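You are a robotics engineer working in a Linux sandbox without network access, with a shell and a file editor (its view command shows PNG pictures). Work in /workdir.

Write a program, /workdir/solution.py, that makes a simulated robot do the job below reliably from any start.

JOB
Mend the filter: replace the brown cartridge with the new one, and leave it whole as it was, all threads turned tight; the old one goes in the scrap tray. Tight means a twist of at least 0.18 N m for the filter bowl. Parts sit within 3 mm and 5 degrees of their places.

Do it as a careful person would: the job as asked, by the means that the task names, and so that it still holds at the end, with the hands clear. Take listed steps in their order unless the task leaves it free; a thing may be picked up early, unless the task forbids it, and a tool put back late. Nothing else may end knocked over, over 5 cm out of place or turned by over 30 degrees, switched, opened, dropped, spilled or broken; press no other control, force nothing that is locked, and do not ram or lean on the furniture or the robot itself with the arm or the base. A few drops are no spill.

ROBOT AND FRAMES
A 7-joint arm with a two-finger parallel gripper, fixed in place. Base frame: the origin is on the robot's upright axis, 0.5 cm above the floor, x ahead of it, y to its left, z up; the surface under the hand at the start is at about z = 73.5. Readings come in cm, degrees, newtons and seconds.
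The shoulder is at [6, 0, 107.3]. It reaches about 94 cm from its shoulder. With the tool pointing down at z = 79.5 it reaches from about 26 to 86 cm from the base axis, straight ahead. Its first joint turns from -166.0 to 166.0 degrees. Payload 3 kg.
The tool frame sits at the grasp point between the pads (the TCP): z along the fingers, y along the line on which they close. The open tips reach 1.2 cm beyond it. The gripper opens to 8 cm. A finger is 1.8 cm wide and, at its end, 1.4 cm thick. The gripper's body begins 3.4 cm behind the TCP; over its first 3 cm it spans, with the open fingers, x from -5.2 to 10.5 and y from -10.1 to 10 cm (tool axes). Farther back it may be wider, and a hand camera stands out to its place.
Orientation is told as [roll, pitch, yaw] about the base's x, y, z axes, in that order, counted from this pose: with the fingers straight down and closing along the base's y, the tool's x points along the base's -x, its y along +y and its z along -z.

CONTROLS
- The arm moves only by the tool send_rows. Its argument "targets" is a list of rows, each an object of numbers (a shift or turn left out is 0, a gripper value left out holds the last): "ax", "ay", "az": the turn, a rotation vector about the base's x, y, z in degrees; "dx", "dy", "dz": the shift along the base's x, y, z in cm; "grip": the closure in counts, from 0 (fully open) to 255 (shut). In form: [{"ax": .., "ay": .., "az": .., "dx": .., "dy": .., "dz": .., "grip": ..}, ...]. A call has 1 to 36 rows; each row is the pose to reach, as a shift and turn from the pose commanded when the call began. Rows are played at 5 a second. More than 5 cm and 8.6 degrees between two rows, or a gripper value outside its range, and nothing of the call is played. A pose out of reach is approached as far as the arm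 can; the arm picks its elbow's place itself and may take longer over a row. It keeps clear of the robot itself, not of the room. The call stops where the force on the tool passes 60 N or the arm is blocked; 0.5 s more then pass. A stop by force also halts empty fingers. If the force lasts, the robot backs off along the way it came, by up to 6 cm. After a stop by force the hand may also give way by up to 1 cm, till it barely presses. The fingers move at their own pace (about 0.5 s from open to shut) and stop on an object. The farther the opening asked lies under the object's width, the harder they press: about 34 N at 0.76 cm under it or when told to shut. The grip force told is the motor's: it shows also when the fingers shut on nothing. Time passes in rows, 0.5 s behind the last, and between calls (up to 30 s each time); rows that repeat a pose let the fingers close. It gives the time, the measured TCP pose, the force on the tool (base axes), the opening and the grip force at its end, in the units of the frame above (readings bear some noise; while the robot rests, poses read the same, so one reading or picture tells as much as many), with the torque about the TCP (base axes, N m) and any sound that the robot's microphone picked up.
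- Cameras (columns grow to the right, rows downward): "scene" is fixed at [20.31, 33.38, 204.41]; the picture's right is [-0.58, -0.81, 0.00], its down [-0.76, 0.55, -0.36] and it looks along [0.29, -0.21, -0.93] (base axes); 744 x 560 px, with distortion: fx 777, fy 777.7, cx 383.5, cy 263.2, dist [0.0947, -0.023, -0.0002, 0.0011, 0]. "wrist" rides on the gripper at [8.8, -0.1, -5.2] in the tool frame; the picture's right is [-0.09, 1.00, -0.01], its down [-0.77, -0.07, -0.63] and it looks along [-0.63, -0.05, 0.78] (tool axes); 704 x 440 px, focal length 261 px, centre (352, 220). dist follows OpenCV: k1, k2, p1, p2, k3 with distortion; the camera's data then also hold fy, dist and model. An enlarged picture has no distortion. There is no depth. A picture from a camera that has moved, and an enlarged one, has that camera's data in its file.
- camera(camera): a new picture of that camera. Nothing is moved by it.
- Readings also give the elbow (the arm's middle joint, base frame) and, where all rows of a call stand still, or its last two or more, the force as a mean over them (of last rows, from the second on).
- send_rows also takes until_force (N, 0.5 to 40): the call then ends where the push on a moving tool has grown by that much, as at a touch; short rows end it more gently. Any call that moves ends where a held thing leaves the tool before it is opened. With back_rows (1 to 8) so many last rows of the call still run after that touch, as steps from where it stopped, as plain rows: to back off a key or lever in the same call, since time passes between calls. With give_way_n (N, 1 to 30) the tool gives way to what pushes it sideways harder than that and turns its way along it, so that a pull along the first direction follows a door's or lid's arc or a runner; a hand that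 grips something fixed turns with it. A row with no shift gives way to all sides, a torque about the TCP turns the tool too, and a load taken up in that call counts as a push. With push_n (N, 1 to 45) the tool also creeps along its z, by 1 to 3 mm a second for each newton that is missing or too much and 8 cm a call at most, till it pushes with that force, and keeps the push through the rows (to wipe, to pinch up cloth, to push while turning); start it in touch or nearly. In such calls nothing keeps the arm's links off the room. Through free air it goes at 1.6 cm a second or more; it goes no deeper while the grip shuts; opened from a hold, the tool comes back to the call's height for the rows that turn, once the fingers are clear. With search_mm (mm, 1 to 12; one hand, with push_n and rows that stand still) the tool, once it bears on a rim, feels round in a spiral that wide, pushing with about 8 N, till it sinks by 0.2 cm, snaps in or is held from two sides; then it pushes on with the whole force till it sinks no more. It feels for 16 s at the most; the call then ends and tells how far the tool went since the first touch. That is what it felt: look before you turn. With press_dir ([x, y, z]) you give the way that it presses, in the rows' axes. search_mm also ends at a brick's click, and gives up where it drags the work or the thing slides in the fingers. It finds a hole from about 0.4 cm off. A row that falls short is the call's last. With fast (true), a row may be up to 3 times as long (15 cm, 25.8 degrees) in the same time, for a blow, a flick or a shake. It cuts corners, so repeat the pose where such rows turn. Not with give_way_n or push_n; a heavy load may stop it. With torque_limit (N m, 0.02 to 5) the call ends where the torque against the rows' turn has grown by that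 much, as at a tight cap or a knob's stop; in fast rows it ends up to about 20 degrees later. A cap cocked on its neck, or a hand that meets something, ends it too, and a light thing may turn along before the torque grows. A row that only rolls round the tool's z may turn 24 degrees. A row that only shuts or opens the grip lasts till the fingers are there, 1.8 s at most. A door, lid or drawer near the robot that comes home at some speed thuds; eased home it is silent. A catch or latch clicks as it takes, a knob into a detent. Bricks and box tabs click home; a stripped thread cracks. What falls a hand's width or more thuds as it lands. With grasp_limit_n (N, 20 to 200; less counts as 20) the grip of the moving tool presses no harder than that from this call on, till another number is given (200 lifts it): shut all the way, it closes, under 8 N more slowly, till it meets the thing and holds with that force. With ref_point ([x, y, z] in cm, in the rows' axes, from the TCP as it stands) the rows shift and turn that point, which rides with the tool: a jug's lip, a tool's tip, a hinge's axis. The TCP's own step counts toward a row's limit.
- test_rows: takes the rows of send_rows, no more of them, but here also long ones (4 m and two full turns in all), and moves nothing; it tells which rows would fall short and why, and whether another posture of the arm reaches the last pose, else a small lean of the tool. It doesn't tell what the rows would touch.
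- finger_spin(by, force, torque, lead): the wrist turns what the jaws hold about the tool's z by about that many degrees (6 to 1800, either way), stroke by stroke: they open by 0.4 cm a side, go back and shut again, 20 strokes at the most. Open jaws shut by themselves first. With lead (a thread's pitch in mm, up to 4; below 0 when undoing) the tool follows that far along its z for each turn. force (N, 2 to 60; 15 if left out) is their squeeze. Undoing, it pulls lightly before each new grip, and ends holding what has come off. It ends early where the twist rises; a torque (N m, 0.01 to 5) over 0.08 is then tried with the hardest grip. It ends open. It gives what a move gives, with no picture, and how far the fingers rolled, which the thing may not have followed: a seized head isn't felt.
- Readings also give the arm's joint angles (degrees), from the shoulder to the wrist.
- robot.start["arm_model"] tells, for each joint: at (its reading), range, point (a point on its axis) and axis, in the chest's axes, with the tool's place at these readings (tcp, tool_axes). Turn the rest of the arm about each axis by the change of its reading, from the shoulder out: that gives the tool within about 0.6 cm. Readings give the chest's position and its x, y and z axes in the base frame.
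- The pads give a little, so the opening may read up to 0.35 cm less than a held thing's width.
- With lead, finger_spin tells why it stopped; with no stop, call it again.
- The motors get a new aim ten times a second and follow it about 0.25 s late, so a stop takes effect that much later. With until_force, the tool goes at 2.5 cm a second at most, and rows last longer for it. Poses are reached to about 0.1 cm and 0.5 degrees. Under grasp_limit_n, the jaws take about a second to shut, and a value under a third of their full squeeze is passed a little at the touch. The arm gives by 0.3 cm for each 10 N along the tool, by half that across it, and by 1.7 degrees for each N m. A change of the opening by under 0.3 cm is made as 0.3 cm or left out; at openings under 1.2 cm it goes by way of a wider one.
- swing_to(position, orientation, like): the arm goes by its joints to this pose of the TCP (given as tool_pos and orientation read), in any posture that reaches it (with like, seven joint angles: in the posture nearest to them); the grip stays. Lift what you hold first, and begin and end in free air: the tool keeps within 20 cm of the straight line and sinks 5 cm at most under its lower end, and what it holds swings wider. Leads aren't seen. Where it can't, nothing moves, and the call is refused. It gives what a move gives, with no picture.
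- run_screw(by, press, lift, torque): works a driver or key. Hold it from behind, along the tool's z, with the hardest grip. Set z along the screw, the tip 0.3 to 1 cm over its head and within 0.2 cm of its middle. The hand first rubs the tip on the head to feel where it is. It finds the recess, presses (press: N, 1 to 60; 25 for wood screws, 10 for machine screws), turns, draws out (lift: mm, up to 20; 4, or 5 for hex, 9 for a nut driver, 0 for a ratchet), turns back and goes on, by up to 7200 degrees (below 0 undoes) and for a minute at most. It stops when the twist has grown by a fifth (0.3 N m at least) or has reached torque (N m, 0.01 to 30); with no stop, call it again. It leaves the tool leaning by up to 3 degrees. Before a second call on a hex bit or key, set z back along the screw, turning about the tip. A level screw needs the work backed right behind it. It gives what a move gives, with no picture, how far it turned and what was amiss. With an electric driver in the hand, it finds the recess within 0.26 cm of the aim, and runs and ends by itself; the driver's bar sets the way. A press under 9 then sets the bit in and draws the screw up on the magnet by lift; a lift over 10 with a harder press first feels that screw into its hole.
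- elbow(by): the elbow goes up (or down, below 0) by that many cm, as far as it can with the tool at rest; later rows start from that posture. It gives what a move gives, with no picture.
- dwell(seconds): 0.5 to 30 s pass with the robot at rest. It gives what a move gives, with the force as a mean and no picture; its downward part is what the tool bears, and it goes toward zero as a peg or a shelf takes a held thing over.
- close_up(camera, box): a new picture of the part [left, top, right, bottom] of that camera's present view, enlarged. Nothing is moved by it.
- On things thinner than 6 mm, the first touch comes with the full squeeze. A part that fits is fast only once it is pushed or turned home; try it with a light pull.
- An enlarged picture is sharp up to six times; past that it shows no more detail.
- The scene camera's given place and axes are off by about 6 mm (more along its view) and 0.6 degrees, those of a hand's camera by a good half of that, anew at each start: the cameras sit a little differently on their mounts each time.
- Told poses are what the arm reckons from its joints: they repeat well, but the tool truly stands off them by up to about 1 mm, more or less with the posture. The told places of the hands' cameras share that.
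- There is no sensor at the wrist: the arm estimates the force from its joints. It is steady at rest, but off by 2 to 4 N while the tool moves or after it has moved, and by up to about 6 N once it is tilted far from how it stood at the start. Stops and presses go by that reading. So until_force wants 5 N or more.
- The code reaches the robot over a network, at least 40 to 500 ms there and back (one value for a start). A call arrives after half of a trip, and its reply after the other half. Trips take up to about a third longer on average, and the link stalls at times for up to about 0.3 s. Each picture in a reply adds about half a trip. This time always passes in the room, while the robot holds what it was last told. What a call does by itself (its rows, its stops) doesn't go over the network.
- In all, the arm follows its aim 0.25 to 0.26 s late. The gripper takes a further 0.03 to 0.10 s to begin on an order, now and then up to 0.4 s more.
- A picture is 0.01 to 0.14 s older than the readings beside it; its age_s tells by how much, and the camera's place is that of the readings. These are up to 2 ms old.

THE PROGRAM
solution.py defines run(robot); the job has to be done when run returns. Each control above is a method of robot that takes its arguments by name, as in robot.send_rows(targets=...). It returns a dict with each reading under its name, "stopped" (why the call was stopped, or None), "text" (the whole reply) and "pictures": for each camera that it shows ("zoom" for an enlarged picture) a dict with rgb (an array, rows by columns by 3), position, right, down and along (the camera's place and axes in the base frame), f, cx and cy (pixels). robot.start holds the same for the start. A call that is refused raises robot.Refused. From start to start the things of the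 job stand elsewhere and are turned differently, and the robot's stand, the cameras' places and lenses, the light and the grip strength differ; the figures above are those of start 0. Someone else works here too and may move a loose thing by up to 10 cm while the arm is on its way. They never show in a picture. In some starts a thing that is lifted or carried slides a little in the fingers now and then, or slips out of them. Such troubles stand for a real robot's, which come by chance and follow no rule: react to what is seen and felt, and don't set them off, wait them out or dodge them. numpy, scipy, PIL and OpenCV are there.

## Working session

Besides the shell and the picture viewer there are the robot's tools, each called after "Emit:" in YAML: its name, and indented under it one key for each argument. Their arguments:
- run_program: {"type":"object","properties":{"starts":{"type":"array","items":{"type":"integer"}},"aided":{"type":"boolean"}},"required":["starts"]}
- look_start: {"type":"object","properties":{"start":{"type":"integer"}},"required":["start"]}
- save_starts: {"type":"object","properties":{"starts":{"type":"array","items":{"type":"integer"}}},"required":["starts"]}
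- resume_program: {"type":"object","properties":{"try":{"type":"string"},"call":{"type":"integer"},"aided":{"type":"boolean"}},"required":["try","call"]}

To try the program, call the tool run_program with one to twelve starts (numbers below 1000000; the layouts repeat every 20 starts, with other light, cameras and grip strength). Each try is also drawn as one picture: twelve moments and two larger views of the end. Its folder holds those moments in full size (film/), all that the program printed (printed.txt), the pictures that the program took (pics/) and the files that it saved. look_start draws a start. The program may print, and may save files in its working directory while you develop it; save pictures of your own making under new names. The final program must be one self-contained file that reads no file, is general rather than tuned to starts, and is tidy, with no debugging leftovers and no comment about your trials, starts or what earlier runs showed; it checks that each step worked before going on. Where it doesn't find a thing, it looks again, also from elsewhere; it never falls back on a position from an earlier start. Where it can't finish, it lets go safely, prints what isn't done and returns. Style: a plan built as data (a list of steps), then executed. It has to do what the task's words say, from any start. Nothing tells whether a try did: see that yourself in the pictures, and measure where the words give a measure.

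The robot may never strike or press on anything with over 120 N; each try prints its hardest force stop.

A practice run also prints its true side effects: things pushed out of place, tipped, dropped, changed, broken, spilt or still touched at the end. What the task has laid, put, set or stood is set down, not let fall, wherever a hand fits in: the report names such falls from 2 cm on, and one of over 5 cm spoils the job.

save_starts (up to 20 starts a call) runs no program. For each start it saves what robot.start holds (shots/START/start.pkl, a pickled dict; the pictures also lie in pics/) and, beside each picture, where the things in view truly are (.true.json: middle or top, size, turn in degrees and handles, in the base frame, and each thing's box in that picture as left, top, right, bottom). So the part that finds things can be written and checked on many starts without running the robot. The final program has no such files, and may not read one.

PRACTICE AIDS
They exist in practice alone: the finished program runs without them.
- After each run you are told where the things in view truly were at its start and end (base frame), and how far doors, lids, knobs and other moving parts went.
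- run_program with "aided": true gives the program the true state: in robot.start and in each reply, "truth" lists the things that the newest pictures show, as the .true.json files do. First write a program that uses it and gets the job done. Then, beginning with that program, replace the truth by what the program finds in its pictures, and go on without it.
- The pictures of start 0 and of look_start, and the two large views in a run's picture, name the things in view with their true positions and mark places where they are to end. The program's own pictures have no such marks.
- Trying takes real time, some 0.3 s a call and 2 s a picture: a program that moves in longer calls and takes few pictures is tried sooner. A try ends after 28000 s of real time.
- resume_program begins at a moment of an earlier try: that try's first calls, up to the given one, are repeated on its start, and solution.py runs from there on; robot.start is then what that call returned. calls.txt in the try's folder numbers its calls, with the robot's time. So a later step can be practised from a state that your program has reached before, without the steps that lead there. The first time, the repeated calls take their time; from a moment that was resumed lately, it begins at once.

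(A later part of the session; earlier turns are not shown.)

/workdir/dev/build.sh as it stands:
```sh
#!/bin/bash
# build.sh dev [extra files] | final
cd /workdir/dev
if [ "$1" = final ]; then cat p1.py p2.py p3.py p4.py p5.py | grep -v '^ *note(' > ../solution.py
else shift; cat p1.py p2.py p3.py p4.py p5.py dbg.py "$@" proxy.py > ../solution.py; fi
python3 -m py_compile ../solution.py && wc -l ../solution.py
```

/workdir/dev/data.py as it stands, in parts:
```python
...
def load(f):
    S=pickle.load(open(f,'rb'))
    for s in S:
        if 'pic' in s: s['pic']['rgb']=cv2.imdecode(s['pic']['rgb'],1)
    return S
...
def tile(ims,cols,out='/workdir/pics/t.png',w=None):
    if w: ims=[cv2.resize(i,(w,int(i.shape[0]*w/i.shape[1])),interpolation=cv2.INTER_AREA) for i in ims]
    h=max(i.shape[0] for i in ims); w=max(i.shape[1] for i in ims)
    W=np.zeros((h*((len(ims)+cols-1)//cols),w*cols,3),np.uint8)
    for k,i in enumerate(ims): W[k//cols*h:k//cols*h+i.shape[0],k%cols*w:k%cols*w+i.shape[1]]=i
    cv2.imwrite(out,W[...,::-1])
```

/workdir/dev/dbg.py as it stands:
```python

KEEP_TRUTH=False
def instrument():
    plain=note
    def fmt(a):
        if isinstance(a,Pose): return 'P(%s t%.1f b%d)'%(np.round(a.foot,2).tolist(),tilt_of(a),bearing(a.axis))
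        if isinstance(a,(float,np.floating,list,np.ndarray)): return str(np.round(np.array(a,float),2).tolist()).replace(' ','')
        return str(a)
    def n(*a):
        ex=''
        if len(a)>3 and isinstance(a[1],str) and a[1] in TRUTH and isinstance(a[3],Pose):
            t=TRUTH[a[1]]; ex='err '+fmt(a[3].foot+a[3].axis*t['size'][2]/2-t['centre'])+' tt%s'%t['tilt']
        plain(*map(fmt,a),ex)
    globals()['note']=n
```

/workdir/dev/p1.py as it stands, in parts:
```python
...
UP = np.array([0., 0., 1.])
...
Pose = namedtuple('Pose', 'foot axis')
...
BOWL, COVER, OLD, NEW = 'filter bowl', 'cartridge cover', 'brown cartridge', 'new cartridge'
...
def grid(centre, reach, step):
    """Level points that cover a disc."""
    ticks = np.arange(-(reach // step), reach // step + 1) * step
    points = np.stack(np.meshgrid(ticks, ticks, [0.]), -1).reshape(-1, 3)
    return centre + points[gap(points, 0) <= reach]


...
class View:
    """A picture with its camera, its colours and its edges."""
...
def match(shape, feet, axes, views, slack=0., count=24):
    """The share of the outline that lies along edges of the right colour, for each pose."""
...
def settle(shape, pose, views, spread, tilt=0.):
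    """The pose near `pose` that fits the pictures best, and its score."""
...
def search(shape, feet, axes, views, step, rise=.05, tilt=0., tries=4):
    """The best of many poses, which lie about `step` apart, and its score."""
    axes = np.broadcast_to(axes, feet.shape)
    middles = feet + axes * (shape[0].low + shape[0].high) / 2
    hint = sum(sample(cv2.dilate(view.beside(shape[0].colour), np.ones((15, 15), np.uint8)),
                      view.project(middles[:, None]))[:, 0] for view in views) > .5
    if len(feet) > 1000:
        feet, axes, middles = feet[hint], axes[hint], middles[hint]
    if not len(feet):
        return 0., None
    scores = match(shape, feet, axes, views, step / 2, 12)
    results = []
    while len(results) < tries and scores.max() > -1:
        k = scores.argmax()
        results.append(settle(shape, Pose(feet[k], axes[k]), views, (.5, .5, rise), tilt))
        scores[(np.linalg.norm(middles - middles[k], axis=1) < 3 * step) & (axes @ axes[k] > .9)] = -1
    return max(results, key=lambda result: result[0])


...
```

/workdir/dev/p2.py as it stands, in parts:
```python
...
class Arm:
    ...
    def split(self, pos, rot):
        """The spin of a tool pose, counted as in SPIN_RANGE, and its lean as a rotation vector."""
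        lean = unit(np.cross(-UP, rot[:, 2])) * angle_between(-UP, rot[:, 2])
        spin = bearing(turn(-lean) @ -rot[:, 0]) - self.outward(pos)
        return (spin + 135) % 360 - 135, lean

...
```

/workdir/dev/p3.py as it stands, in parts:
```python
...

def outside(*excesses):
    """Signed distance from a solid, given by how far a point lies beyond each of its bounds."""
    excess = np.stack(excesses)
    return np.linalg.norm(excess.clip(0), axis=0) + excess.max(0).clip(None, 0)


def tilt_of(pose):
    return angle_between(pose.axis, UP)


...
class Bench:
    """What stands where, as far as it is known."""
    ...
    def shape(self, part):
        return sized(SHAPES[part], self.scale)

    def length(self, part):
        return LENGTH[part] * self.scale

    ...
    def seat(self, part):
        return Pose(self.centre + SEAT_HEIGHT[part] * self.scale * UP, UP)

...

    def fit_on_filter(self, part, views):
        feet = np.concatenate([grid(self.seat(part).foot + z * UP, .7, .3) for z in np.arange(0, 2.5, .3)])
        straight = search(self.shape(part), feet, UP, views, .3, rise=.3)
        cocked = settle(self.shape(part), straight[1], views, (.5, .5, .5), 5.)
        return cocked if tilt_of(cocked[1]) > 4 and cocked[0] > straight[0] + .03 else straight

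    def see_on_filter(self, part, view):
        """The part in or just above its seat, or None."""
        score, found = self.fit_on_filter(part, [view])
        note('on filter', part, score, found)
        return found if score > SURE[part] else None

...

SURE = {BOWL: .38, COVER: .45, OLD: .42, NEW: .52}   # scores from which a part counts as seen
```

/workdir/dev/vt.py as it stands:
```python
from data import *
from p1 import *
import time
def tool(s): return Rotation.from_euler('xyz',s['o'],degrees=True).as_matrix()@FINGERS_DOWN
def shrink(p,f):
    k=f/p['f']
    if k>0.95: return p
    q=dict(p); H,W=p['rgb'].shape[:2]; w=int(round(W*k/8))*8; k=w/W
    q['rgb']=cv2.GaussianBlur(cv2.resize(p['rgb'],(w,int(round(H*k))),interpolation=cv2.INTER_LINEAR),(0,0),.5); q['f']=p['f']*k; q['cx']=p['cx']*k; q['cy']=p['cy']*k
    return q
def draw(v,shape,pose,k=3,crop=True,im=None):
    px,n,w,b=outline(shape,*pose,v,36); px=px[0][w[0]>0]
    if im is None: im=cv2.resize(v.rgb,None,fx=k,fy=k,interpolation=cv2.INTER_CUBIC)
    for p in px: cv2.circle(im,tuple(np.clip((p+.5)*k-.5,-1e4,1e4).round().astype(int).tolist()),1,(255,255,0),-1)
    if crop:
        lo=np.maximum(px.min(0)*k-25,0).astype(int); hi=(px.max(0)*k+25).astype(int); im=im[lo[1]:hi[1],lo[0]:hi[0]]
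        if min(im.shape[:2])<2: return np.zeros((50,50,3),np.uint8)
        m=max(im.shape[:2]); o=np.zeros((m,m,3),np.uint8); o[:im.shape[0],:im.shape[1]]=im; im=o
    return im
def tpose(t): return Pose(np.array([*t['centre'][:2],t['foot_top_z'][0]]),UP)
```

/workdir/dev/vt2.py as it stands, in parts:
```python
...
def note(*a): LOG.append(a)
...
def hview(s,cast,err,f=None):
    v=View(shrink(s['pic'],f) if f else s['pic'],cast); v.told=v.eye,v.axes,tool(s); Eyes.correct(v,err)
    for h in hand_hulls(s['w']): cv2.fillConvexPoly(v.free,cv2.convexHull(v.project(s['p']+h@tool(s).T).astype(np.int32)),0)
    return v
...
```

```bash
cd /workdir/dev && cat > vt3.py <<'E'
from vt2 import *
import re,ast
def runcal(d):
    """pictures, cast, mount error and bench of a logged run"""
    S=load(d+'/all.pkl'); L=open(d+'/log.txt').read().split('\n')
    l=[x for x in L if x.startswith('# fit')][-1].split()
    c,s,err=np.array(ast.literal_eval(l[3])),float(l[4]),np.array(ast.literal_eval(l[5]))
    W=[x for x in S if x['cam']=='wrist' and x['tag'] and 'survey' in x['tag']]
    cast=View(W[0]['pic']).cast; b=Bench(c); b.scale=s
    return S,cast,err,b
E
cat > t10.py <<'E'
from vt3 import *
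import sys
ims=[]
for d in sorted(glob.glob('/workdir/runs/016*')):
    S,cast,err,b=runcal(d); print(d)
    for s in S:
        if s['cam']=='wrist' and s['tag'] and ('take_knob' in s['tag'] or 'tighten/hand' in s['tag']):
            v=hview(s,cast,err); tz=s['T'][B]['foot_top_z'][0]; tz=s['T'][B]['centre'][2]-s['T'][B]['size'][2]/2
            zs=np.arange(-.3,2.5,.05); feet=b.seat(B).foot+zs[:,None]*UP
            sc=match(b.shape(B),feet,UP,[v],.08); k=sc.argmax()
            s2,p2=settle(b.shape(B),Pose(feet[k],UP),[v],(.05,.05,.2))
            s3,p3=settle(b.shape(B),Pose(feet[k],UP),[v],(.2,.2,.2))
            kn=match(b.shape(B)[:1],p2.foot,UP,[v])[0]
            print(s['n'],'yaw %d dz%.1f'%(s['o'][2],s['p'][2]-tz-b.length(B)),'1D %.2f e%.2f'%(sc[k],feet[k,2]-tz),'| %.2f'%s2,p2.foot-[*b.centre[:2],tz],'knob %.2f'%kn,'| %.2f'%s3,p3.foot-[*b.centre[:2],tz])
            if s2<.42: ims.append(cv2.resize(draw(v,b.shape(B),p2),(420,420)))
tile(ims[:12],4)
E
python3 t10.py
```

```text
/workdir/runs/016_start0
19 yaw -68 dz3.9 1D 0.60 e0.03 | 0.65 [ 0.01 -0.02 -0.01] knob 0.86 | 0.65 [ 0.01 -0.03 -0.02]
26 yaw -69 dz-0.1 1D 0.58 e-0.07 | 0.62 [-0.02  0.04 -0.03] knob 0.79 | 0.62 [-0.02  0.05 -0.02]
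33 yaw -69 dz-0.1 1D 0.59 e0.03 | 0.65 [-0.02  0.03  0.04] knob 0.84 | 0.65 [-0.02  0.04  0.05]
40 yaw -69 dz-0.1 1D 0.57 e-0.07 | 0.61 [ 0.    0.01 -0.05] knob 0.81 | 0.61 [ 0.    0.01 -0.05]
47 yaw -69 dz-0.2 1D 0.54 e-0.02 | 0.57 [-0.    0.01  0.01] knob 0.73 | 0.57 [-0.    0.02  0.01]
55 yaw -69 dz-0.0 1D 0.53 e-0.02 | 0.56 [ 0.01  0.   -0.  ] knob 0.72 | 0.56 [0.01 0.01 0.01]
63 yaw -69 dz-0.1 1D 0.53 e-0.07 | 0.56 [ 0.02  0.   -0.05] knob 0.73 | 0.56 [ 0.02  0.   -0.05]
188 yaw 109 dz3.9 1D 0.51 e0.03 | 0.57 [-0.   -0.    0.03] knob 0.76 | 0.56 [-0.   -0.    0.03]
195 yaw 109 dz0.3 1D 0.40 e-0.02 | 0.44 [-0.    0.01 -0.01] knob 0.54 | 0.44 [-0.    0.01 -0.01]
202 yaw 109 dz0.2 1D 0.41 e-0.07 | 0.45 [-0.02  0.02 -0.06] knob 0.56 | 0.45 [-0.02  0.03 -0.06]
209 yaw 109 dz0.2 1D 0.42 e-0.02 | 0.47 [-0.01  0.02 -0.01] knob 0.58 | 0.47 [-0.02  0.03 -0.01]
217 yaw 109 dz3.6 1D 0.48 e0.03 | 0.53 [-0.01  0.01  0.02] knob 0.69 | 0.53 [-0.02  0.01  0.01]
224 yaw 109 dz0.0 1D 0.42 e-0.07 | 0.47 [-0.03  0.   -0.04] knob 0.57 | 0.47 [-0.03  0.   -0.05]
232 yaw 109 dz3.7 1D 0.46 e-0.02 | 0.50 [-0.01  0.01 -0.05] knob 0.68 | 0.50 [-0.02  0.02 -0.05]
239 yaw 109 dz0.2 1D 0.41 e-0.07 | 0.45 [-0.01  0.01 -0.07] knob 0.59 | 0.45 [-0.02  0.03 -0.09]
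246 yaw 109 dz0.2 1D 0.38 e-0.02 | 0.43 [-0.03  0.   -0.04] knob 0.60 | 0.43 [-0.04  0.   -0.04]
252 yaw 2 dz-0.1 1D 0.45 e-0.02 | 0.51 [-0.03 -0.03  0.03] knob 0.69 | 0.51 [-0.04 -0.03  0.05]
/workdir/runs/016_start1
19 yaw -99 dz3.9 1D 0.61 e-0.08 | 0.66 [ 0.02 -0.02 -0.06] knob 0.87 | 0.66 [ 0.02 -0.02 -0.06]
26 yaw -100 dz-0.2 1D 0.54 e-0.03 | 0.57 [0.04 0.07 0.06] knob 0.75 | 0.56 [0.04 0.11 0.09]
33 yaw -100 dz0.1 1D 0.56 e0.02 | 0.61 [0.01 0.04 0.09] knob 0.80 | 0.59 [0.01 0.05 0.11]
40 yaw -100 dz-0.0 1D 0.56 e-0.03 | 0.59 [0.03 0.05 0.04] knob 0.78 | 0.59 [0.03 0.07 0.05]
47 yaw -100 dz-0.0 1D 0.59 e0.07 | 0.62 [0.01 0.04 0.14] knob 0.79 | 0.62 [0.01 0.07 0.16]
55 yaw -100 dz0.1 1D 0.59 e-0.03 | 0.67 [0.04 0.06 0.03] knob 0.85 | 0.67 [0.04 0.07 0.04]
63 yaw -100 dz0.0 1D 0.54 e-0.03 | 0.53 [0.03 0.09 0.09] knob 0.65 | 0.53 [0.03 0.12 0.11]
71 yaw -100 dz-0.0 1D 0.53 e-0.03 | 0.57 [0.04 0.06 0.03] knob 0.74 | 0.57 [0.04 0.08 0.05]
213 yaw 78 dz3.9 1D 0.54 e-0.03 | 0.60 [-0.01  0.03 -0.02] knob 0.77 | 0.60 [-0.01  0.03 -0.02]
220 yaw 78 dz-0.3 1D 0.50 e0.02 | 0.54 [-0.06 -0.06  0.1 ] knob 0.60 | 0.52 [-0.08 -0.11  0.13]
227 yaw 78 dz0.1 1D 0.52 e-0.03 | 0.53 [-0.05 -0.04  0.05] knob 0.62 | 0.52 [-0.06 -0.07  0.06]
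234 yaw 78 dz0.3 1D 0.47 e0.02 | 0.47 [-0.05 -0.05  0.11] knob 0.58 | 0.46 [-0.06 -0.08  0.13]
241 yaw 78 dz0.3 1D 0.45 e-0.03 | 0.47 [-0.04 -0.05  0.03] knob 0.61 | 0.45 [-0.06 -0.09  0.06]
249 yaw 78 dz3.8 1D 0.49 e-0.03 | 0.55 [-0.04  0.02  0.01] knob 0.73 | 0.55 [-0.04  0.02  0.  ]
256 yaw 78 dz-0.2 1D 0.45 e0.02 | 0.47 [-0.03 -0.07  0.11] knob 0.60 | 0.45 [-0.05 -0.12  0.14]
263 yaw 78 dz0.1 1D 0.49 e-0.03 | 0.51 [-0.03 -0.1   0.07] knob 0.64 | 0.50 [-0.04 -0.14  0.09]
270 yaw -76 dz-0.1 1D 0.58 e-0.08 | 0.62 [-0.01  0.05 -0.04] knob 0.80 | 0.61 [-0.01  0.07 -0.02]
/workdir/runs/016_start2
19 yaw -36 dz3.9 1D 0.55 e0.03 | 0.61 [-0.    0.01  0.03] knob 0.79 | 0.61 [-0.    0.01  0.02]
26 yaw -36 dz-0.0 1D 0.55 e-0.02 | 0.62 [-0.05  0.03  0.05] knob 0.80 | 0.61 [-0.07  0.04  0.07]
33 yaw -36 dz0.0 1D 0.51 e0.03 | 0.61 [-0.02  0.08  0.11] knob 0.77 | 0.60 [-0.03  0.1   0.13]
40 yaw -36 dz0.0 1D 0.54 e-0.07 | 0.59 [-0.07  0.05  0.  ] knob 0.76 | 0.59 [-0.11  0.08  0.04]
47 yaw -36 dz0.1 1D 0.48 e-0.02 | 0.57 [-0.02  0.11  0.05] knob 0.71 | 0.56 [-0.04  0.14  0.08]
55 yaw -36 dz3.6 1D 0.56 e0.08 | 0.62 [0.   0.01 0.08] knob 0.81 | 0.62 [0.   0.01 0.08]
62 yaw -36 dz0.1 1D 0.51 e0.03 | 0.57 [-0.04  0.06  0.08] knob 0.74 | 0.56 [-0.07  0.09  0.11]
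70 yaw -37 dz-0.1 1D 0.51 e-0.02 | 0.57 [-0.01  0.06  0.04] knob 0.73 | 0.56 [-0.03  0.08  0.07]
78 yaw -36 dz3.7 1D 0.52 e0.08 | 0.57 [ 0.04 -0.04  0.01] knob 0.74 | 0.57 [ 0.05 -0.05 -0.02]
203 yaw 142 dz4.0 1D 0.44 e0.18 | 0.46 [-0.    0.01  0.17] knob 0.60 | 0.46 [-0.    0.01  0.16]
210 yaw 142 dz0.2 1D 0.36 e-0.02 | 0.42 [ 0.06  0.04 -0.02] knob 0.49 | 0.42 [0.1  0.02 0.01]
217 yaw 142 dz0.2 1D 0.36 e0.08 | 0.40 [0.01 0.02 0.04] knob 0.46 | 0.40 [0.01 0.02 0.04]
224 yaw 142 dz0.2 1D 0.33 e0.28 | 0.36 [-0.01  0.02  0.08] knob 0.43 | 0.37 [-0.04  0.04  0.05]
231 yaw 142 dz0.1 1D 0.32 e0.03 | 0.36 [ 0.   -0.    0.01] knob 0.45 | 0.36 [ 0.   -0.    0.02]
239 yaw 142 dz3.6 1D 0.43 e0.13 | 0.48 [-0.04 -0.01  0.08] knob 0.64 | 0.48 [-0.06  0.    0.06]
246 yaw 142 dz0.0 1D 0.33 e0.03 | 0.38 [0.03 0.01 0.03] knob 0.48 | 0.38 [0.03 0.   0.04]
254 yaw 142 dz3.7 1D 0.43 e0.03 | 0.46 [-0.01 -0.03  0.05] knob 0.64 | 0.46 [-0.02 -0.03  0.05]
260 yaw 142 dz3.6 1D 0.42 e0.08 | 0.44 [ 0.   -0.01  0.09] knob 0.59 | 0.44 [-0.   -0.01  0.09]
267 yaw 142 dz0.1 1D 0.33 e0.08 | 0.34 [ 0.01 -0.01  0.05] knob 0.43 | 0.34 [ 0.03 -0.02  0.06]
275 yaw 142 dz3.8 1D 0.39 e0.18 | 0.42 [-0.07 -0.03  0.13] knob 0.58 | 0.43 [-0.1  -0.01  0.09]
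282 yaw 55 dz-0.2 1D 0.35 e-0.02 | 0.39 [-0.   -0.    0.02] knob 0.55 | 0.39 [-0.01 -0.01  0.02]
/workdir/runs/016_start3
19 yaw -55 dz4.0 1D 0.61 e0.11 | 0.65 [0.02 0.01 0.15] knob 0.84 | 0.65 [0.02 0.02 0.15]
26 yaw -56 dz-0.0 1D 0.55 e0.11 | 0.59 [-0.04  0.02  0.14] knob 0.76 | 0.59 [-0.05  0.03  0.15]
34 yaw -55 dz4.0 1D 0.59 e0.11 | 0.62 [ 0.01 -0.    0.11] knob 0.81 | 0.62 [ 0.01 -0.01  0.1 ]
41 yaw -56 dz0.1 1D 0.55 e0.11 | 0.59 [-0.05  0.03  0.18] knob 0.77 | 0.59 [-0.06  0.05  0.21]
48 yaw -56 dz0.1 1D 0.55 e0.06 | 0.60 [-0.05  0.04  0.14] knob 0.78 | 0.57 [-0.08  0.07  0.19]
56 yaw -55 dz3.9 1D 0.60 e0.11 | 0.66 [0.   0.02 0.13] knob 0.86 | 0.66 [-0.    0.03  0.14]
63 yaw -56 dz-0.0 1D 0.54 e0.01 | 0.57 [-0.05  0.03  0.1 ] knob 0.73 | 0.56 [-0.06  0.05  0.11]
71 yaw -56 dz0.1 1D 0.53 e0.11 | 0.54 [-0.06  0.06  0.19] knob 0.70 | 0.53 [-0.09  0.1   0.22]
79 yaw -55 dz0.1 1D 0.54 e0.06 | 0.57 [-0.06  0.07  0.15] knob 0.73 | 0.57 [-0.08  0.09  0.17]
204 yaw 122 dz4.1 1D 0.46 e0.11 | 0.55 [-0.04 -0.03  0.12] knob 0.71 | 0.55 [-0.04 -0.02  0.12]
211 yaw 123 dz0.1 1D 0.45 e0.06 | 0.49 [ 0.02 -0.05  0.11] knob 0.60 | 0.48 [ 0.03 -0.08  0.13]
218 yaw 122 dz0.4 1D 0.44 e0.11 | 0.46 [ 0.   -0.04  0.18] knob 0.60 | 0.45 [ 0.01 -0.05  0.19]
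225 yaw 122 dz0.4 1D 0.42 e0.16 | 0.43 [-0.01 -0.06  0.23] knob 0.60 | 0.43 [ 0.01 -0.09  0.25]
232 yaw 123 dz0.3 1D 0.42 e0.06 | 0.43 [ 0.01 -0.09  0.18] knob 0.58 | 0.42 [ 0.02 -0.11  0.19]
239 yaw 123 dz0.4 1D 0.42 e0.11 | 0.45 [ 0.01 -0.09  0.22] knob 0.59 | 0.45 [ 0.03 -0.11  0.24]
247 yaw 122 dz3.8 1D 0.44 e0.11 | 0.51 [-0.02 -0.03  0.16] knob 0.70 | 0.51 [-0.01 -0.04  0.17]
254 yaw 122 dz0.2 1D 0.43 e0.06 | 0.45 [ 0.01 -0.07  0.14] knob 0.59 | 0.45 [ 0.04 -0.1   0.16]
263 yaw 59 dz0.1 1D 0.43 e0.11 | 0.47 [-0.02 -0.07  0.16] knob 0.61 | 0.47 [-0.03 -0.09  0.17]
```

View /workdir/pics/t.png

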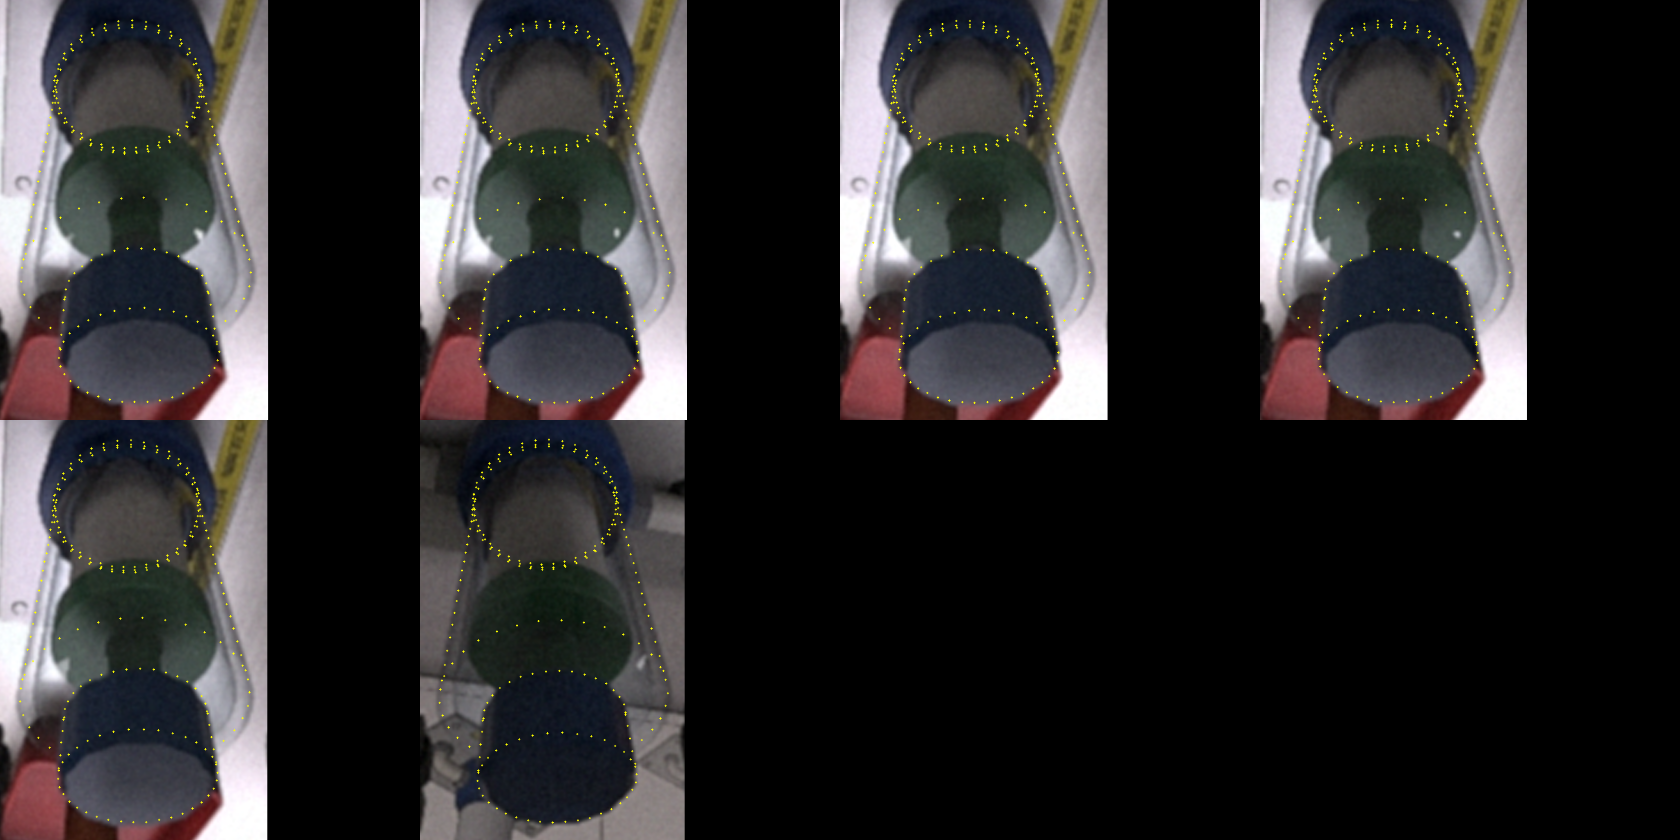

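```bash
cd /workdir/dev && python3 - <<'E'
import re
s=open('p1.py').read()
s=s.replace("views, (.5, .5, rise), tilt))","views, (step, step, rise), tilt))")
open('p1.py','w').write(s)
s=open('p3.py').read()
a=s.index("    def fit_on_filter"); b=s.index("    def see_on_filter")
s=s[:a]+'''    def fit_on_filter(self, part, views):
        """The part is taken to sit straight and centred, unless another pose fits clearly better."""
        shape, heights = self.shape(part), self.seat(part).foot + np.arange(0, 2.5, .1)[:, None] * UP
        best = search(shape, heights, UP, views, .1, rise=.1)
        aside = search(shape, np.concatenate([grid(h, .7, .3) for h in heights[::3]]), UP, views, .3, rise=.3)
        best = aside if aside[0] > best[0] + .08 else best
        cocked = settle(shape, best[1], views, (.5, .5, .5), 5.)
        return cocked if tilt_of(cocked[1]) > 4 and cocked[0] > best[0] + .05 else best

'''+s[b:]
s=s.replace('''        note('on filter', part, score, found)
        return found if score > SURE[part] else None''','''        note('on filter', part, score, found)
        return found if score > SURE[part] - .08 else None''')
s=s.replace('''

SURE = {BOWL: .38, COVER: .45, OLD: .42, NEW: .52}   # scores from which a part counts as seen
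''','')
s=s.replace('''def outside(*excesses):''','''SURE = {BOWL: .38, COVER: .45, OLD: .42, NEW: .52}   # scores from which a part counts as seen


def outside(*excesses):''')
open('p3.py','w').write(s)
E
tail -c 300 p3.py; cd ..; grep -vE '^#|camera' runs/016_start1/log.txt | cut -c1-215 | sed -n '14,24p;60,100p'
```

```text
4. * (tilt > 0), tries=6))
            if max(score for score, _ in results) > SURE[part] + .2:
                break
        score, found = max(results, key=lambda result: result[0])
        note('anywhere', part, [r[0] for r in results], found)
        return found if score > SURE[part] else None
20 remove_bowl/unscrew/take_knob  until=10 n=4 t32.2 [58.27,-24.09,89.83] [0.1,-0.1,-99.8] F[-1.3,1.9,1.0] Tz0.16 w5.83 g0.1 j7:68.9 | 
21 unscrew/take_knob/grip  grasp=30 n=1 t34.0 [58.35,-24.08,89.82] [0.1,-0.1,-99.8] F[-0.1,1.2,0.7] Tz0.04 w3.38 g28.2 j7:68.9 | 
22 remove_bowl/unscrew/screw  grasp=50 n=22 t39.0 [58.33,-24.12,89.96] [0.3,-0.2,78.4] F[0.4,2.0,-0.1] Tz0.05 w3.35 g48.0 j7:-100.8 | B[58.4,-24.1,84.3] t0 y74
23 unscrew/take_knob/grip  grasp=30 n=1 t39.9 [58.32,-24.11,89.95] [-0.1,0.1,78.4] F[-0.2,2.9,-1.3] Tz0.06 w5.77 g0.1 j7:-100.5 | 
24 remove_bowl/unscrew/take_knob  n=1 t40.7 [58.33,-24.12,89.96] [-0.1,0.1,78.3] F[-0.1,2.9,-1.4] Tz0.06 w5.77 g0.1 j7:-100.5 | 
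25 remove_bowl/unscrew/take_knob  n=8 t42.9 [58.29,-24.17,89.9] [0.0,-0.1,-100.1] F[-0.2,0.6,0.1] Tz0.01 w5.77 g0.0 j7:68.9 | 
27 remove_bowl/unscrew/take_knob  until=10 n=1 t43.8 [58.3,-24.14,90.01] [0.0,-0.1,-99.5] F[-0.8,1.6,-0.2] Tz-0.13 w5.77 g0.1 j7:68.5 | 
28 unscrew/take_knob/grip  grasp=30 n=1 t45.5 [58.34,-24.15,90.0] [0.0,-0.2,-99.5] F[2.5,-0.2,0.1] Tz-0.08 w3.38 g29.8 j7:68.5 | 
29 remove_bowl/unscrew/screw  grasp=50 n=22 t50.5 [58.33,-24.09,90.16] [0.2,-0.2,78.5] F[-0.2,0.9,-0.5] Tz-0.06 w3.35 g48.1 j7:-101.2 | B[58.4,-24.1,84.4] t0 y-108
30 unscrew/take_knob/grip  grasp=30 n=1 t51.5 [58.32,-24.08,90.15] [-0.2,0.1,78.5] F[-0.7,1.5,-0.4] Tz-0.01 w5.86 g0.0 j7:-100.9 | 
31 remove_bowl/unscrew/take_knob  n=1 t52.2 [58.32,-24.08,90.16] [-0.2,0.1,78.5] F[-0.7,1.6,-0.5] Tz-0.02 w5.86 g0.2 j7:-100.9 | 
73 unscrew/take_knob/grip  grasp=30 n=1 t119.5 [58.35,-24.03,90.93] [-0.3,-0.1,-100.0] F[2.6,0.2,-2.5] Tz0.08 w3.29 g28.8 j7:69.3 | B[58.4,-24.1,85.2] t0 y64
74 remove_bowl/unscrew/screw  grasp=50 n=22 t124.4 [58.23,-24.01,91.03] [-0.6,0.4,77.8] F[0.6,0.1,-0.3] Tz-0.04 w3.29 g48.0 j7:-100.7 | B[58.3,-24.0,85.3] t1 y-119
75 remove_bowl/unscrew/rise  until=8 n=4 t125.8 [58.23,-24.02,91.74] [-0.4,0.2,77.7] F[-0.2,1.6,-1.9] Tz-0.15 w3.29 g48.2 j7:-100.8 | B[58.3,-24.0,86.0] t0 y-119
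76 _run_code/remove_bowl/rise  until=15 grasp=30 n=9 t129.6 [58.23,-24.0,99.87] [-0.4,0.2,77.7] F[-0.7,2.8,-1.1] Tz-0.04 w3.29 g31.9 j7:-101.6 | B[58.3,-24.0,94.1] t0 y-119
80 park/set_down/travel  n=20 t134.8 [40.81,-23.98,87.74] [-0.5,0.3,-35.0] F[-1.2,2.4,-0.8] Tz0.0 w3.29 g31.1 j7:1.3 | B[40.9,-24.0,82.0] t0 y129
82 remove_bowl/park/set_down  n=1 t135.7 [40.81,-23.98,87.73] [-0.5,0.3,-34.9] F[-1.2,2.4,-0.8] Tz0.01 w3.29 g31.0 j7:1.3 | 
83 set_down/lower/rise  until=6 n=10 t138.1 [40.85,-24.01,85.86] [-0.5,0.3,-34.9] F[-0.4,2.1,-1.5] Tz0.14 w3.29 g31.2 j7:0.7 ['stopped in row 9: the force on the tool changed by as much as was asked; the com'] | B[4
84 set_down/let_go/grip  grasp=30 n=2 t139.0 [40.85,-24.02,85.86] [-0.4,0.2,-34.9] F[-0.2,2.0,-1.6] Tz0.17 w4.06 g0.0 j7:0.7 | 
85 set_down/let_go/rise  n=1 t139.8 [40.85,-24.0,86.19] [-0.4,0.2,-34.9] F[-0.6,2.3,-1.7] Tz-0.04 w4.06 g0.1 j7:0.7 | 
86 set_down/let_go/grip  grasp=30 n=3 t141.1 [40.85,-24.0,86.18] [-0.4,0.2,-34.9] F[-0.6,2.2,-1.7] Tz-0.05 w6.76 g0.0 j7:0.7 | 
87 park/set_down/let_go  n=1 t141.9 [40.84,-23.98,87.56] [-0.4,0.2,-34.9] F[1.5,3.6,-2.3] Tz0.03 w6.76 g0.1 j7:1.1 | 
89 remove_bowl/park/set_down  n=2 t143.0 [40.82,-24.02,90.6] [-0.4,0.2,-34.9] F[0.9,3.0,-2.0] Tz-0.08 w6.76 g0.0 j7:1.6 | 
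90 pick_up/grasp/grip  grasp=30 n=1 t144.5 [40.83,-24.01,90.59] [-0.4,0.2,-34.9] F[0.9,3.0,-2.0] Tz-0.09 w4.84 g0.0 j7:1.6 | 
91 pick_up/grasp/travel  n=10 t147.1 [58.36,-24.13,91.63] [-0.1,0.0,-25.0] F[-0.4,0.7,-1.5] Tz0.11 w4.84 g0.0 j7:0.0 | 
93 remove_cover/pick_up/grasp  n=1 t148.0 [58.33,-24.15,91.64] [-0.1,-0.1,-25.1] F[-0.3,0.6,-1.4] Tz0.12 w4.84 g0.0 j7:-0.1 | 
94 remove_cover/pick_up/grasp  until=8 n=4 t150.1 [58.32,-24.1,87.65] [-0.1,-0.1,-25.1] F[-0.7,1.7,1.1] Tz0.18 w4.84 g0.1 j7:-0.2 | 
96 pick_up/grasp/grip  grasp=30 n=1 t152.5 [58.32,-24.09,87.61] [-0.1,-0.1,-25.1] F[-0.8,1.7,1.0] Tz0.2 w1.27 g28.9 j7:-0.2 | 
97 _run_module_as_main/_run_code/remove_cover  n=5 t154.0 [58.54,-23.66,88.06] [-12.8,-0.4,-25.2] F[0.1,1.7,0.1] Tz-0.05 w1.27 g28.6 j7:15.7 | C[58.5,-23.9,86.7] t13 y-104 O[58.4,-24.2,82.1] t0 y-104
98 _run_module_as_main/_run_code/remove_cover  n=3 t155.2 [58.52,-23.65,89.23] [-12.7,-0.3,-25.2] F[-0.7,2.8,-1.4] Tz-0.08 w1.27 g28.6 j7:15.3 | C[58.5,-23.9,87.9] t13 y-104
99 _run_module_as_main/_run_code/remove_cover  n=2 t156.2 [58.36,-24.13,89.66] [0.5,-0.1,-25.0] F[-1.5,2.9,-1.2] Tz0.16 w1.27 g28.4 j7:-1.2 | C[58.4,-24.2,88.3] t0 y-104
104 park/set_down/travel  n=14 t160.3 [40.75,-36.66,78.99] [0.1,-0.1,-46.5] F[-1.3,1.8,1.9] Tz0.23 w1.27 g28.5 j7:-7.9 | C[40.8,-36.7,77.6] t0 y-125
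106 remove_cover/park/set_down  n=1 t161.2 [40.77,-36.65,79.01] [0.2,-0.1,-46.5] F[-1.3,1.7,1.9] Tz0.23 w1.27 g28.0 j7:-7.9 | C[40.9,-36.7,77.6] t0 y-125
107 set_down/lower/rise  until=6 n=10 t163.6 [40.78,-36.59,76.98] [0.2,-0.1,-46.5] F[0.7,1.3,1.4] Tz0.26 w1.27 g28.4 j7:-8.7 ['stopped in row 9: the force on the tool changed by as much as was asked; the com'] | C[4
108 set_down/let_go/grip  grasp=30 n=2 t164.8 [40.77,-36.59,76.98] [0.2,-0.1,-46.5] F[0.6,1.4,0.9] Tz0.24 w2.08 g0.0 j7:-8.7 | C[40.9,-36.7,75.6] t0 y-125
109 set_down/let_go/rise  n=1 t165.5 [40.76,-36.59,77.24] [0.2,-0.1,-46.5] F[1.3,2.4,0.2] Tz0.05 w2.08 g0.2 j7:-8.6 | 
110 set_down/let_go/grip  grasp=30 n=3 t166.9 [40.75,-36.59,77.24] [0.2,-0.1,-46.5] F[1.3,2.4,0.1] Tz0.05 w4.8 g0.2 j7:-8.6 | 
111 park/set_down/let_go  n=1 t167.6 [40.73,-36.61,78.62] [0.1,-0.1,-46.5] F[0.3,3.1,-0.1] Tz-0.1 w4.8 g0.0 j7:-8.1 | 
113 remove_cover/park/set_down  n=2 t168.8 [40.73,-36.59,81.64] [0.2,-0.1,-46.5] F[-1.0,2.0,-1.2] Tz-0.08 w4.8 g0.1 j7:-6.7 | 
114 scrap_old/grasp/grip  grasp=30 n=1 t169.8 [40.75,-36.6,81.64] [0.2,-0.1,-46.5] F[-1.0,1.9,-1.1] Tz-0.07 w7.28 g0.0 j7:-6.7 | 
115 scrap_old/grasp/travel  n=14 t173.2 [58.3,-24.02,88.34] [-0.2,0.2,-24.9] F[-0.4,3.7,2.0] Tz0.24 w7.28 g0.0 j7:-0.9 | 
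117 _run_code/scrap_old/grasp  n=1 t174.2 [58.32,-24.16,88.38] [-0.2,0.1,-25.0] F[-0.8,4.2,1.7] Tz0.32 w7.28 g0.0 j7:-1.0 | 
118 _run_code/scrap_old/grasp  until=8 n=4 t176.3 [58.33,-24.17,84.36] [-0.2,0.1,-25.0] F[1.8,1.6,0.4] Tz0.22 w7.28 g0.0 j7:-1.4 | 
120 scrap_old/grasp/grip  grasp=30 n=1 t178.7 [58.32,-24.17,84.37] [-0.2,0.1,-25.0] F[1.7,1.7,0.3] Tz0.24 w3.81 g29.6 j7:-1.4 | 
121 _run_module_as_main/_run_code/scrap_old  n=4 t180.0 [58.29,-24.12,86.84] [-0.2,0.1,-25.0] F[-1.3,1.1,-0.8] Tz-0.04 w3.81 g30.0 j7:-1.2 | O[58.4,-24.2,84.5] t0 y-104
123 _run_code/scrap_old/travel  n=13 t183.4 [61.89,0.47,86.48] [0.0,0.1,0.1] F[-1.8,1.2,-0.7] Tz0.16 w3.81 g30.2 j7:2.9 | O[62.0,0.5,84.2] t0 y-79
125 scrap_old/set_down/travel  n=4 t184.9 [62.27,0.51,82.87] [0.0,0.1,0.5] F[-0.1,2.0,-2.8] Tz-0.05 w3.81 g30.4 j7:3.0 | O[62.3,0.5,80.6] t0 y-78
127 _run_code/scrap_old/set_down  n=1 t185.9 [62.27,0.51,82.89] [0.0,0.1,0.5] F[-0.1,2.1,-2.8] Tz-0.02 w3.81 g30.2 j7:3.1 | 
128 set_down/lower/rise  until=6 n=10 t188.2 [62.29,0.49,80.79] [0.0,0.1,0.5] F[-0.5,2.3,1.0] Tz0.19 w3.81 g29.8 j7:3.4 ['stopped in row 9: the force on the tool changed by as much as was asked; the com'] | O[62.3,0
129 set_down/let_go/grip  grasp=30 n=2 t189.2 [62.29,0.5,80.79] [0.0,0.1,0.5] F[-0.2,2.3,0.3] Tz0.2 w4.59 g0.1 j7:3.4 | 
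130 set_down/let_go/rise  n=1 t190.0 [62.27,0.52,81.11] [0.0,0.1,0.5] F[-1.3,2.6,-2.7] Tz0.14 w4.59 g0.0 j7:3.3 | 
131 set_down/let_go/grip  grasp=30 n=3 t191.7 [62.28,0.52,81.1] [0.0,0.1,0.5] F[-1.2,2.6,-2.8] Tz0.13 w7.28 g0.1 j7:3.3 | 
```

```bash
cd /workdir/dev && ./build.sh dev && cat > summ.py <<'E'
# summ.py RUNPREFIX : end state, troubles and loud events of logged runs
import sys,glob,re,ast,numpy as np
for d in sorted(glob.glob(f'/workdir/runs/{sys.argv[1]}*'),key=lambda d:int(d.split('start')[-1])):
    L=open(d+'/log.txt').read().split('\n'); first={}; last={}
    for l in L:
        if l.startswith('#'): continue
        for m in re.finditer(r'([BCONTL])(\[[-\d.,]+\]) t(\d+) y(-?\d+)',l.split('|')[-1]):
            v=np.array(ast.literal_eval(m[2])+[int(m[3])]); first.setdefault(m[1],v); last[m[1]]=v
    t=[float(x) for x in re.findall(r' t(\d+\.\d) ','\n'.join(L))]
    e=lambda a,b: (np.round(last[a]-first[b],1)+0).tolist() if a in last and b in first else None
    print(d.split('/')[-1],'t',t[-1] if t else 0,'calls',len(t),'B',e('B','B'),'C',e('C','C'),'N',e('N','O'),'T',e('T','T'),[l[2:] for l in L if l.startswith('# twist')][-1:])
    for l in open(d+'/printed.txt').read().strip().split('\n'):
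        if 'is mended' not in l: print('    ',l[:170])
    for l in L:
        if re.search('heard|passed its limit|out of reach|left the tool|blocked',l): print('    !',' '.join(l.split()[:2]),re.findall(r"\['.*",l)[0][:150] if "['" in l else l[:150])
E
```

```text
1405 ../solution.py
```

Emit:
run_program:
  starts: [4,5,6,7,8,9,10,11,12,13,14,15]
  aided: true

```text
start 4: the program ran to its end; ended at 341 s after 235 calls; force stops 0; side effects: none; picture: runs/017_start4/film.png
truly, at the start (base frame, cm): new cartridge middle [74.0, 31.4, 77.7], turned 158.0 degrees; cartridge cover middle [62.8, 30.8, 86.0], turned -58.0 degrees; filter bowl middle [62.8, 30.8, 83.8], turned -58.0 degrees; brown cartridge middle [62.8, 30.8, 81.7], turned -58.0 degrees; scrap tray top [51.8, 51.1, 74.3], turned -56.0 degrees
truly, at the end (base frame, cm): new cartridge middle [62.8, 30.8, 81.7], turned 171.0 degrees; cartridge cover middle [62.9, 30.8, 86.0], turned -58.0 degrees; filter bowl middle [62.8, 30.8, 83.8], turned 16.0 degrees; brown cartridge middle [52.0, 51.4, 78.1], turned -23.0 degrees; scrap tray top [51.8, 51.1, 74.3], turned -56.0 degrees; scrap tray middle [51.8, 51.1, 75.7], turned -56.0 degrees
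The filter is mended.

start 5: the program ran to its end; ended at 361 s after 241 calls; force stops 0; side effects: none; picture: runs/017_start5/film.png
truly, at the start (base frame, cm): new cartridge middle [78.7, 23.2, 77.1], turned -103.0 degrees; cartridge cover middle [60.6, 36.7, 85.3], turned -41.0 degrees; filter bowl middle [60.6, 36.7, 83.2], turned -41.0 degrees; brown cartridge middle [60.6, 36.7, 81.1], turned -41.0 degrees; scrap tray top [40.0, 53.1, 73.8], turned -27.0 degrees
truly, at the end (base frame, cm): new cartridge middle [60.6, 36.7, 81.1], turned -86.0 degrees; cartridge cover middle [60.6, 36.8, 85.3], turned -41.0 degrees; filter bowl middle [60.6, 36.7, 83.2], turned -52.0 degrees; brown cartridge middle [40.3, 53.4, 77.5], turned -18.0 degrees; scrap tray top [40.0, 53.2, 73.8], turned -27.0 degrees; scrap tray middle [40.0, 53.2, 75.2], turned -27.0 degrees
The filter is mended.

start 6: the program ran to its end; ended at 409 s after 252 calls; force stops 0; side effects: none; picture: runs/017_start6/film.png
truly, at the start (base frame, cm): new cartridge middle [77.7, 6.2, 77.1], turned 1.0 degrees; cartridge cover middle [75.8, 27.3, 84.7], turned -54.0 degrees; filter bowl middle [75.8, 27.3, 82.8], turned -54.0 degrees; brown cartridge middle [75.8, 27.3, 80.8], turned -54.0 degrees; scrap tray top [60.6, 45.0, 74.1], turned -55.0 degrees
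truly, at the end (base frame, cm): new cartridge middle [75.7, 27.3, 80.8], turned 17.0 degrees; cartridge cover middle [75.6, 27.3, 84.7], turned -51.0 degrees; filter bowl middle [75.8, 27.3, 82.8], turned -87.0 degrees; brown cartridge middle [60.6, 45.0, 77.5], turned -36.0 degrees; scrap tray top [60.7, 45.0, 74.1], turned -55.0 degrees; scrap tray middle [60.7, 45.0, 75.4], turned -55.0 degrees
The filter is mended.

start 7: the program ran to its end; ended at 395 s after 245 calls; force stops 0; side effects: none; picture: runs/017_start7/film.png
truly, at the start (base frame, cm): new cartridge middle [74.3, -1.4, 78.1], turned -101.0 degrees; cartridge cover middle [62.6, -3.6, 85.9], turned -90.0 degrees; filter bowl middle [62.6, -3.6, 83.9], turned -90.0 degrees; brown cartridge middle [62.6, -3.6, 81.9], turned -90.0 degrees; scrap tray top [63.4, 21.7, 74.9], turned -109.0 degrees; scrap tray middle [63.4, 21.7, 76.3], turned -109.0 degrees
truly, at the end (base frame, cm): new cartridge middle [62.6, -3.6, 81.9], turned -104.0 degrees; cartridge cover middle [62.6, -3.6, 85.9], turned -83.0 degrees; filter bowl middle [62.6, -3.6, 83.9], turned -16.0 degrees; brown cartridge middle [63.9, 21.9, 78.5], turned -80.0 degrees; scrap tray top [63.4, 21.7, 74.9], turned -109.0 degrees; scrap tray middle [63.4, 21.7, 76.3], turned -109.0 degrees
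The filter is mended.

start 8: the program ran to its end; ended at 405 s after 226 calls; force stops 0; side effects: none; picture: runs/017_start8/film.png
truly, at the start (base frame, cm): new cartridge middle [78.6, 26.2, 77.5], turned -41.0 degrees; cartridge cover middle [66.5, 39.4, 86.0], turned -46.0 degrees; filter bowl middle [66.5, 39.4, 83.8], turned -46.0 degrees; brown cartridge middle [66.5, 39.4, 81.6], turned -46.0 degrees; scrap tray top [49.1, 55.9, 74.0], turned -47.0 degrees
truly, at the end (base frame, cm): new cartridge middle [66.5, 39.4, 81.6], turned -57.0 degrees; cartridge cover middle [66.6, 39.5, 86.0], turned -59.0 degrees; filter bowl middle [66.5, 39.4, 83.8], turned 17.0 degrees; brown cartridge middle [49.1, 56.2, 77.9], turned -12.0 degrees; scrap tray top [49.1, 55.9, 74.0], turned -47.0 degrees; scrap tray middle [49.1, 55.9, 75.3], turned -47.0 degrees
Trying to put the cover back on: the cartridge cover is not where it was.
The filter is mended.

start 9: the program ran to its end; ended at 379 s after 241 calls; force stops 0; side effects: none; picture: runs/017_start9/film.png
truly, at the start (base frame, cm): new cartridge middle [59.8, 27.1, 77.5], turned 118.0 degrees; cartridge cover middle [53.2, 42.0, 85.6], turned -46.0 degrees; filter bowl middle [53.2, 42.0, 83.5], turned -46.0 degrees; brown cartridge middle [53.2, 42.0, 81.5], turned -46.0 degrees; scrap tray top [35.9, 57.3, 74.2], turned -41.0 degrees; scrap tray middle [35.9, 57.3, 75.6], turned -41.0 degrees
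truly, at the end (base frame, cm): new cartridge middle [53.2, 41.9, 81.5], turned 133.0 degrees; cartridge cover middle [53.2, 41.9, 85.6], turned -46.0 degrees; filter bowl middle [53.2, 42.0, 83.5], turned 14.0 degrees; brown cartridge middle [36.0, 57.6, 77.9], turned -11.0 degrees; scrap tray top [35.9, 57.3, 74.2], turned -41.0 degrees; scrap tray middle [35.9, 57.3, 75.6], turned -41.0 degrees
The filter is mended.

start 10: the program ran to its end; ended at 393 s after 258 calls; force stops 0; side effects: none; picture: runs/017_start10/film.png
truly, at the start (base frame, cm): new cartridge middle [47.3, -48.2, 78.0], turned 79.0 degrees; cartridge cover middle [55.4, -30.3, 85.6], turned -101.0 degrees; filter bowl middle [55.4, -30.3, 83.6], turned -101.0 degrees; brown cartridge middle [55.4, -30.3, 81.7], turned -101.0 degrees; scrap tray top [61.0, -4.5, 74.9], turned -106.0 degrees; scrap tray middle [61.0, -4.5, 76.4], turned -106.0 degrees
truly, at the end (base frame, cm): new cartridge middle [55.5, -30.3, 81.7], turned 97.0 degrees; cartridge cover middle [55.5, -30.3, 85.6], turned -102.0 degrees; filter bowl middle [55.4, -30.3, 83.6], turned -99.0 degrees; brown cartridge middle [61.5, -4.5, 78.4], turned -75.0 degrees; scrap tray top [61.0, -4.5, 74.9], turned -106.0 degrees; scrap tray middle [61.0, -4.5, 76.4], turned -106.0 degrees
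The filter is mended.

start 11: the program ran to its end; ended at 420 s after 232 calls; force stops 0; side effects: none; picture: runs/017_start11/film.png
truly, at the start (base frame, cm): new cartridge middle [76.9, 25.5, 77.6], turned 123.0 degrees; cartridge cover middle [64.5, 37.2, 86.3], turned -45.0 degrees; filter bowl middle [64.5, 37.2, 84.0], turned -45.0 degrees; brown cartridge middle [64.5, 37.2, 81.8], turned -45.0 degrees; scrap tray top [45.2, 54.4, 74.0], turned -41.0 degrees; scrap tray middle [45.2, 54.4, 75.3], turned -41.0 degrees
truly, at the end (base frame, cm): new cartridge middle [64.5, 37.2, 81.8], turned 137.0 degrees; cartridge cover middle [64.5, 37.2, 86.3], turned -45.0 degrees; filter bowl middle [64.5, 37.2, 84.0], turned -2.0 degrees; brown cartridge middle [45.3, 54.6, 78.0], turned -23.0 degrees; scrap tray top [45.2, 54.4, 74.0], turned -41.0 degrees; scrap tray middle [45.2, 54.4, 75.3], turned -41.0 degrees; leaflet middle [74.5, 60.7, 86.0], turned -37.0 degrees
The filter is mended.

start 12: the program ran to its end; ended at 374 s after 229 calls; force stops 0; side effects: none; picture: runs/017_start12/film.png
truly, at the start (base frame, cm): new cartridge middle [69.9, 39.2, 77.2], turned -1.0 degrees; cartridge cover middle [54.7, 54.2, 85.7], turned -42.0 degrees; filter bowl middle [54.7, 54.2, 83.5], turned -42.0 degrees; brown cartridge middle [54.7, 54.2, 81.4], turned -42.0 degrees; scrap tray top [36.3, 71.2, 73.8], turned -48.0 degrees
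truly, at the end (base frame, cm): new cartridge middle [54.7, 54.2, 81.4], turned -4.0 degrees; cartridge cover middle [54.6, 54.2, 85.7], turned -42.0 degrees; filter bowl middle [54.7, 54.2, 83.5], turned -94.0 degrees; brown cartridge middle [36.4, 71.5, 77.6], turned -23.0 degrees; scrap tray top [36.3, 71.2, 73.8], turned -48.0 degrees; scrap tray middle [36.3, 71.2, 75.1], turned -48.0 degrees
The filter is mended.

start 13: the program ran to its end; ended at 343 s after 224 calls; force stops 0; side effects: none; picture: runs/017_start13/film.png
truly, at the start (base frame, cm): new cartridge middle [53.9, -40.4, 78.0], turned 35.0 degrees; cartridge cover middle [63.8, -12.6, 86.3], turned -87.0 degrees; filter bowl middle [63.8, -12.6, 84.2], turned -87.0 degrees; brown cartridge middle [63.8, -12.6, 82.1], turned -87.0 degrees; scrap tray top [63.3, 9.6, 74.6], turned -74.0 degrees
truly, at the end (base frame, cm): new cartridge middle [63.8, -12.6, 82.1], turned 102.0 degrees; cartridge cover middle [63.8, -12.6, 86.3], turned -87.0 degrees; filter bowl middle [63.8, -12.6, 84.2], turned -107.0 degrees; brown cartridge middle [63.6, 9.6, 78.4], turned -65.0 degrees; scrap tray top [63.3, 9.6, 74.6], turned -74.0 degrees; scrap tray middle [63.3, 9.6, 75.9], turned -74.0 degrees
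The filter is mended.

start 14: the program ran to its end; ended at 376 s after 242 calls; force stops 0; side effects: none; picture: runs/017_start14/film.png
truly, at the start (base frame, cm): new cartridge middle [64.7, 14.8, 76.6], turned -9.0 degrees; cartridge cover middle [72.1, 28.0, 84.3], turned -53.0 degrees; filter bowl middle [72.1, 28.0, 82.3], turned -53.0 degrees; brown cartridge middle [72.1, 28.0, 80.3], turned -53.0 degrees; scrap tray top [56.6, 47.1, 73.5], turned -69.0 degrees
truly, at the end (base frame, cm): new cartridge middle [72.0, 27.9, 80.3], turned 9.0 degrees; cartridge cover middle [72.0, 27.9, 84.3], turned -52.0 degrees; filter bowl middle [72.1, 28.0, 82.3], turned -54.0 degrees; brown cartridge middle [57.0, 47.5, 77.0], turned -33.0 degrees; scrap tray top [56.6, 47.1, 73.5], turned -69.0 degrees; scrap tray middle [56.6, 47.1, 74.9], turned -69.0 degrees; leaflet middle [95.4, 31.9, 86.7], turned -44.0 degrees
Trying to take the cover off and stand it aside: the cartridge cover slipped out of the fingers.
The filter is mended.

start 15: the program ran to its end; ended at 341 s after 236 calls; force stops 0; side effects: none; picture: runs/017_start15/film.png
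truly, at the start (base frame, cm): new cartridge middle [76.1, 41.3, 77.1], turned 136.0 degrees; cartridge cover middle [70.9, 34.0, 85.4], turned -49.0 degrees; filter bowl middle [70.9, 34.0, 83.3], turned -49.0 degrees; brown cartridge middle [70.9, 34.0, 81.1], turned -49.0 degrees; scrap tray top [53.1, 51.1, 73.7], turned -50.0 degrees
truly, at the end (base frame, cm): new cartridge middle [70.8, 34.0, 81.1], turned 112.0 degrees; cartridge cover middle [70.8, 34.0, 85.4], turned -47.0 degrees; filter bowl middle [70.9, 34.0, 83.3], turned 3.0 degrees; brown cartridge middle [53.3, 51.4, 77.5], turned -28.0 degrees; scrap tray top [53.1, 51.1, 73.7], turned -50.0 degrees; scrap tray middle [53.1, 51.1, 75.1], turned -50.0 degrees
The filter is mended.
```

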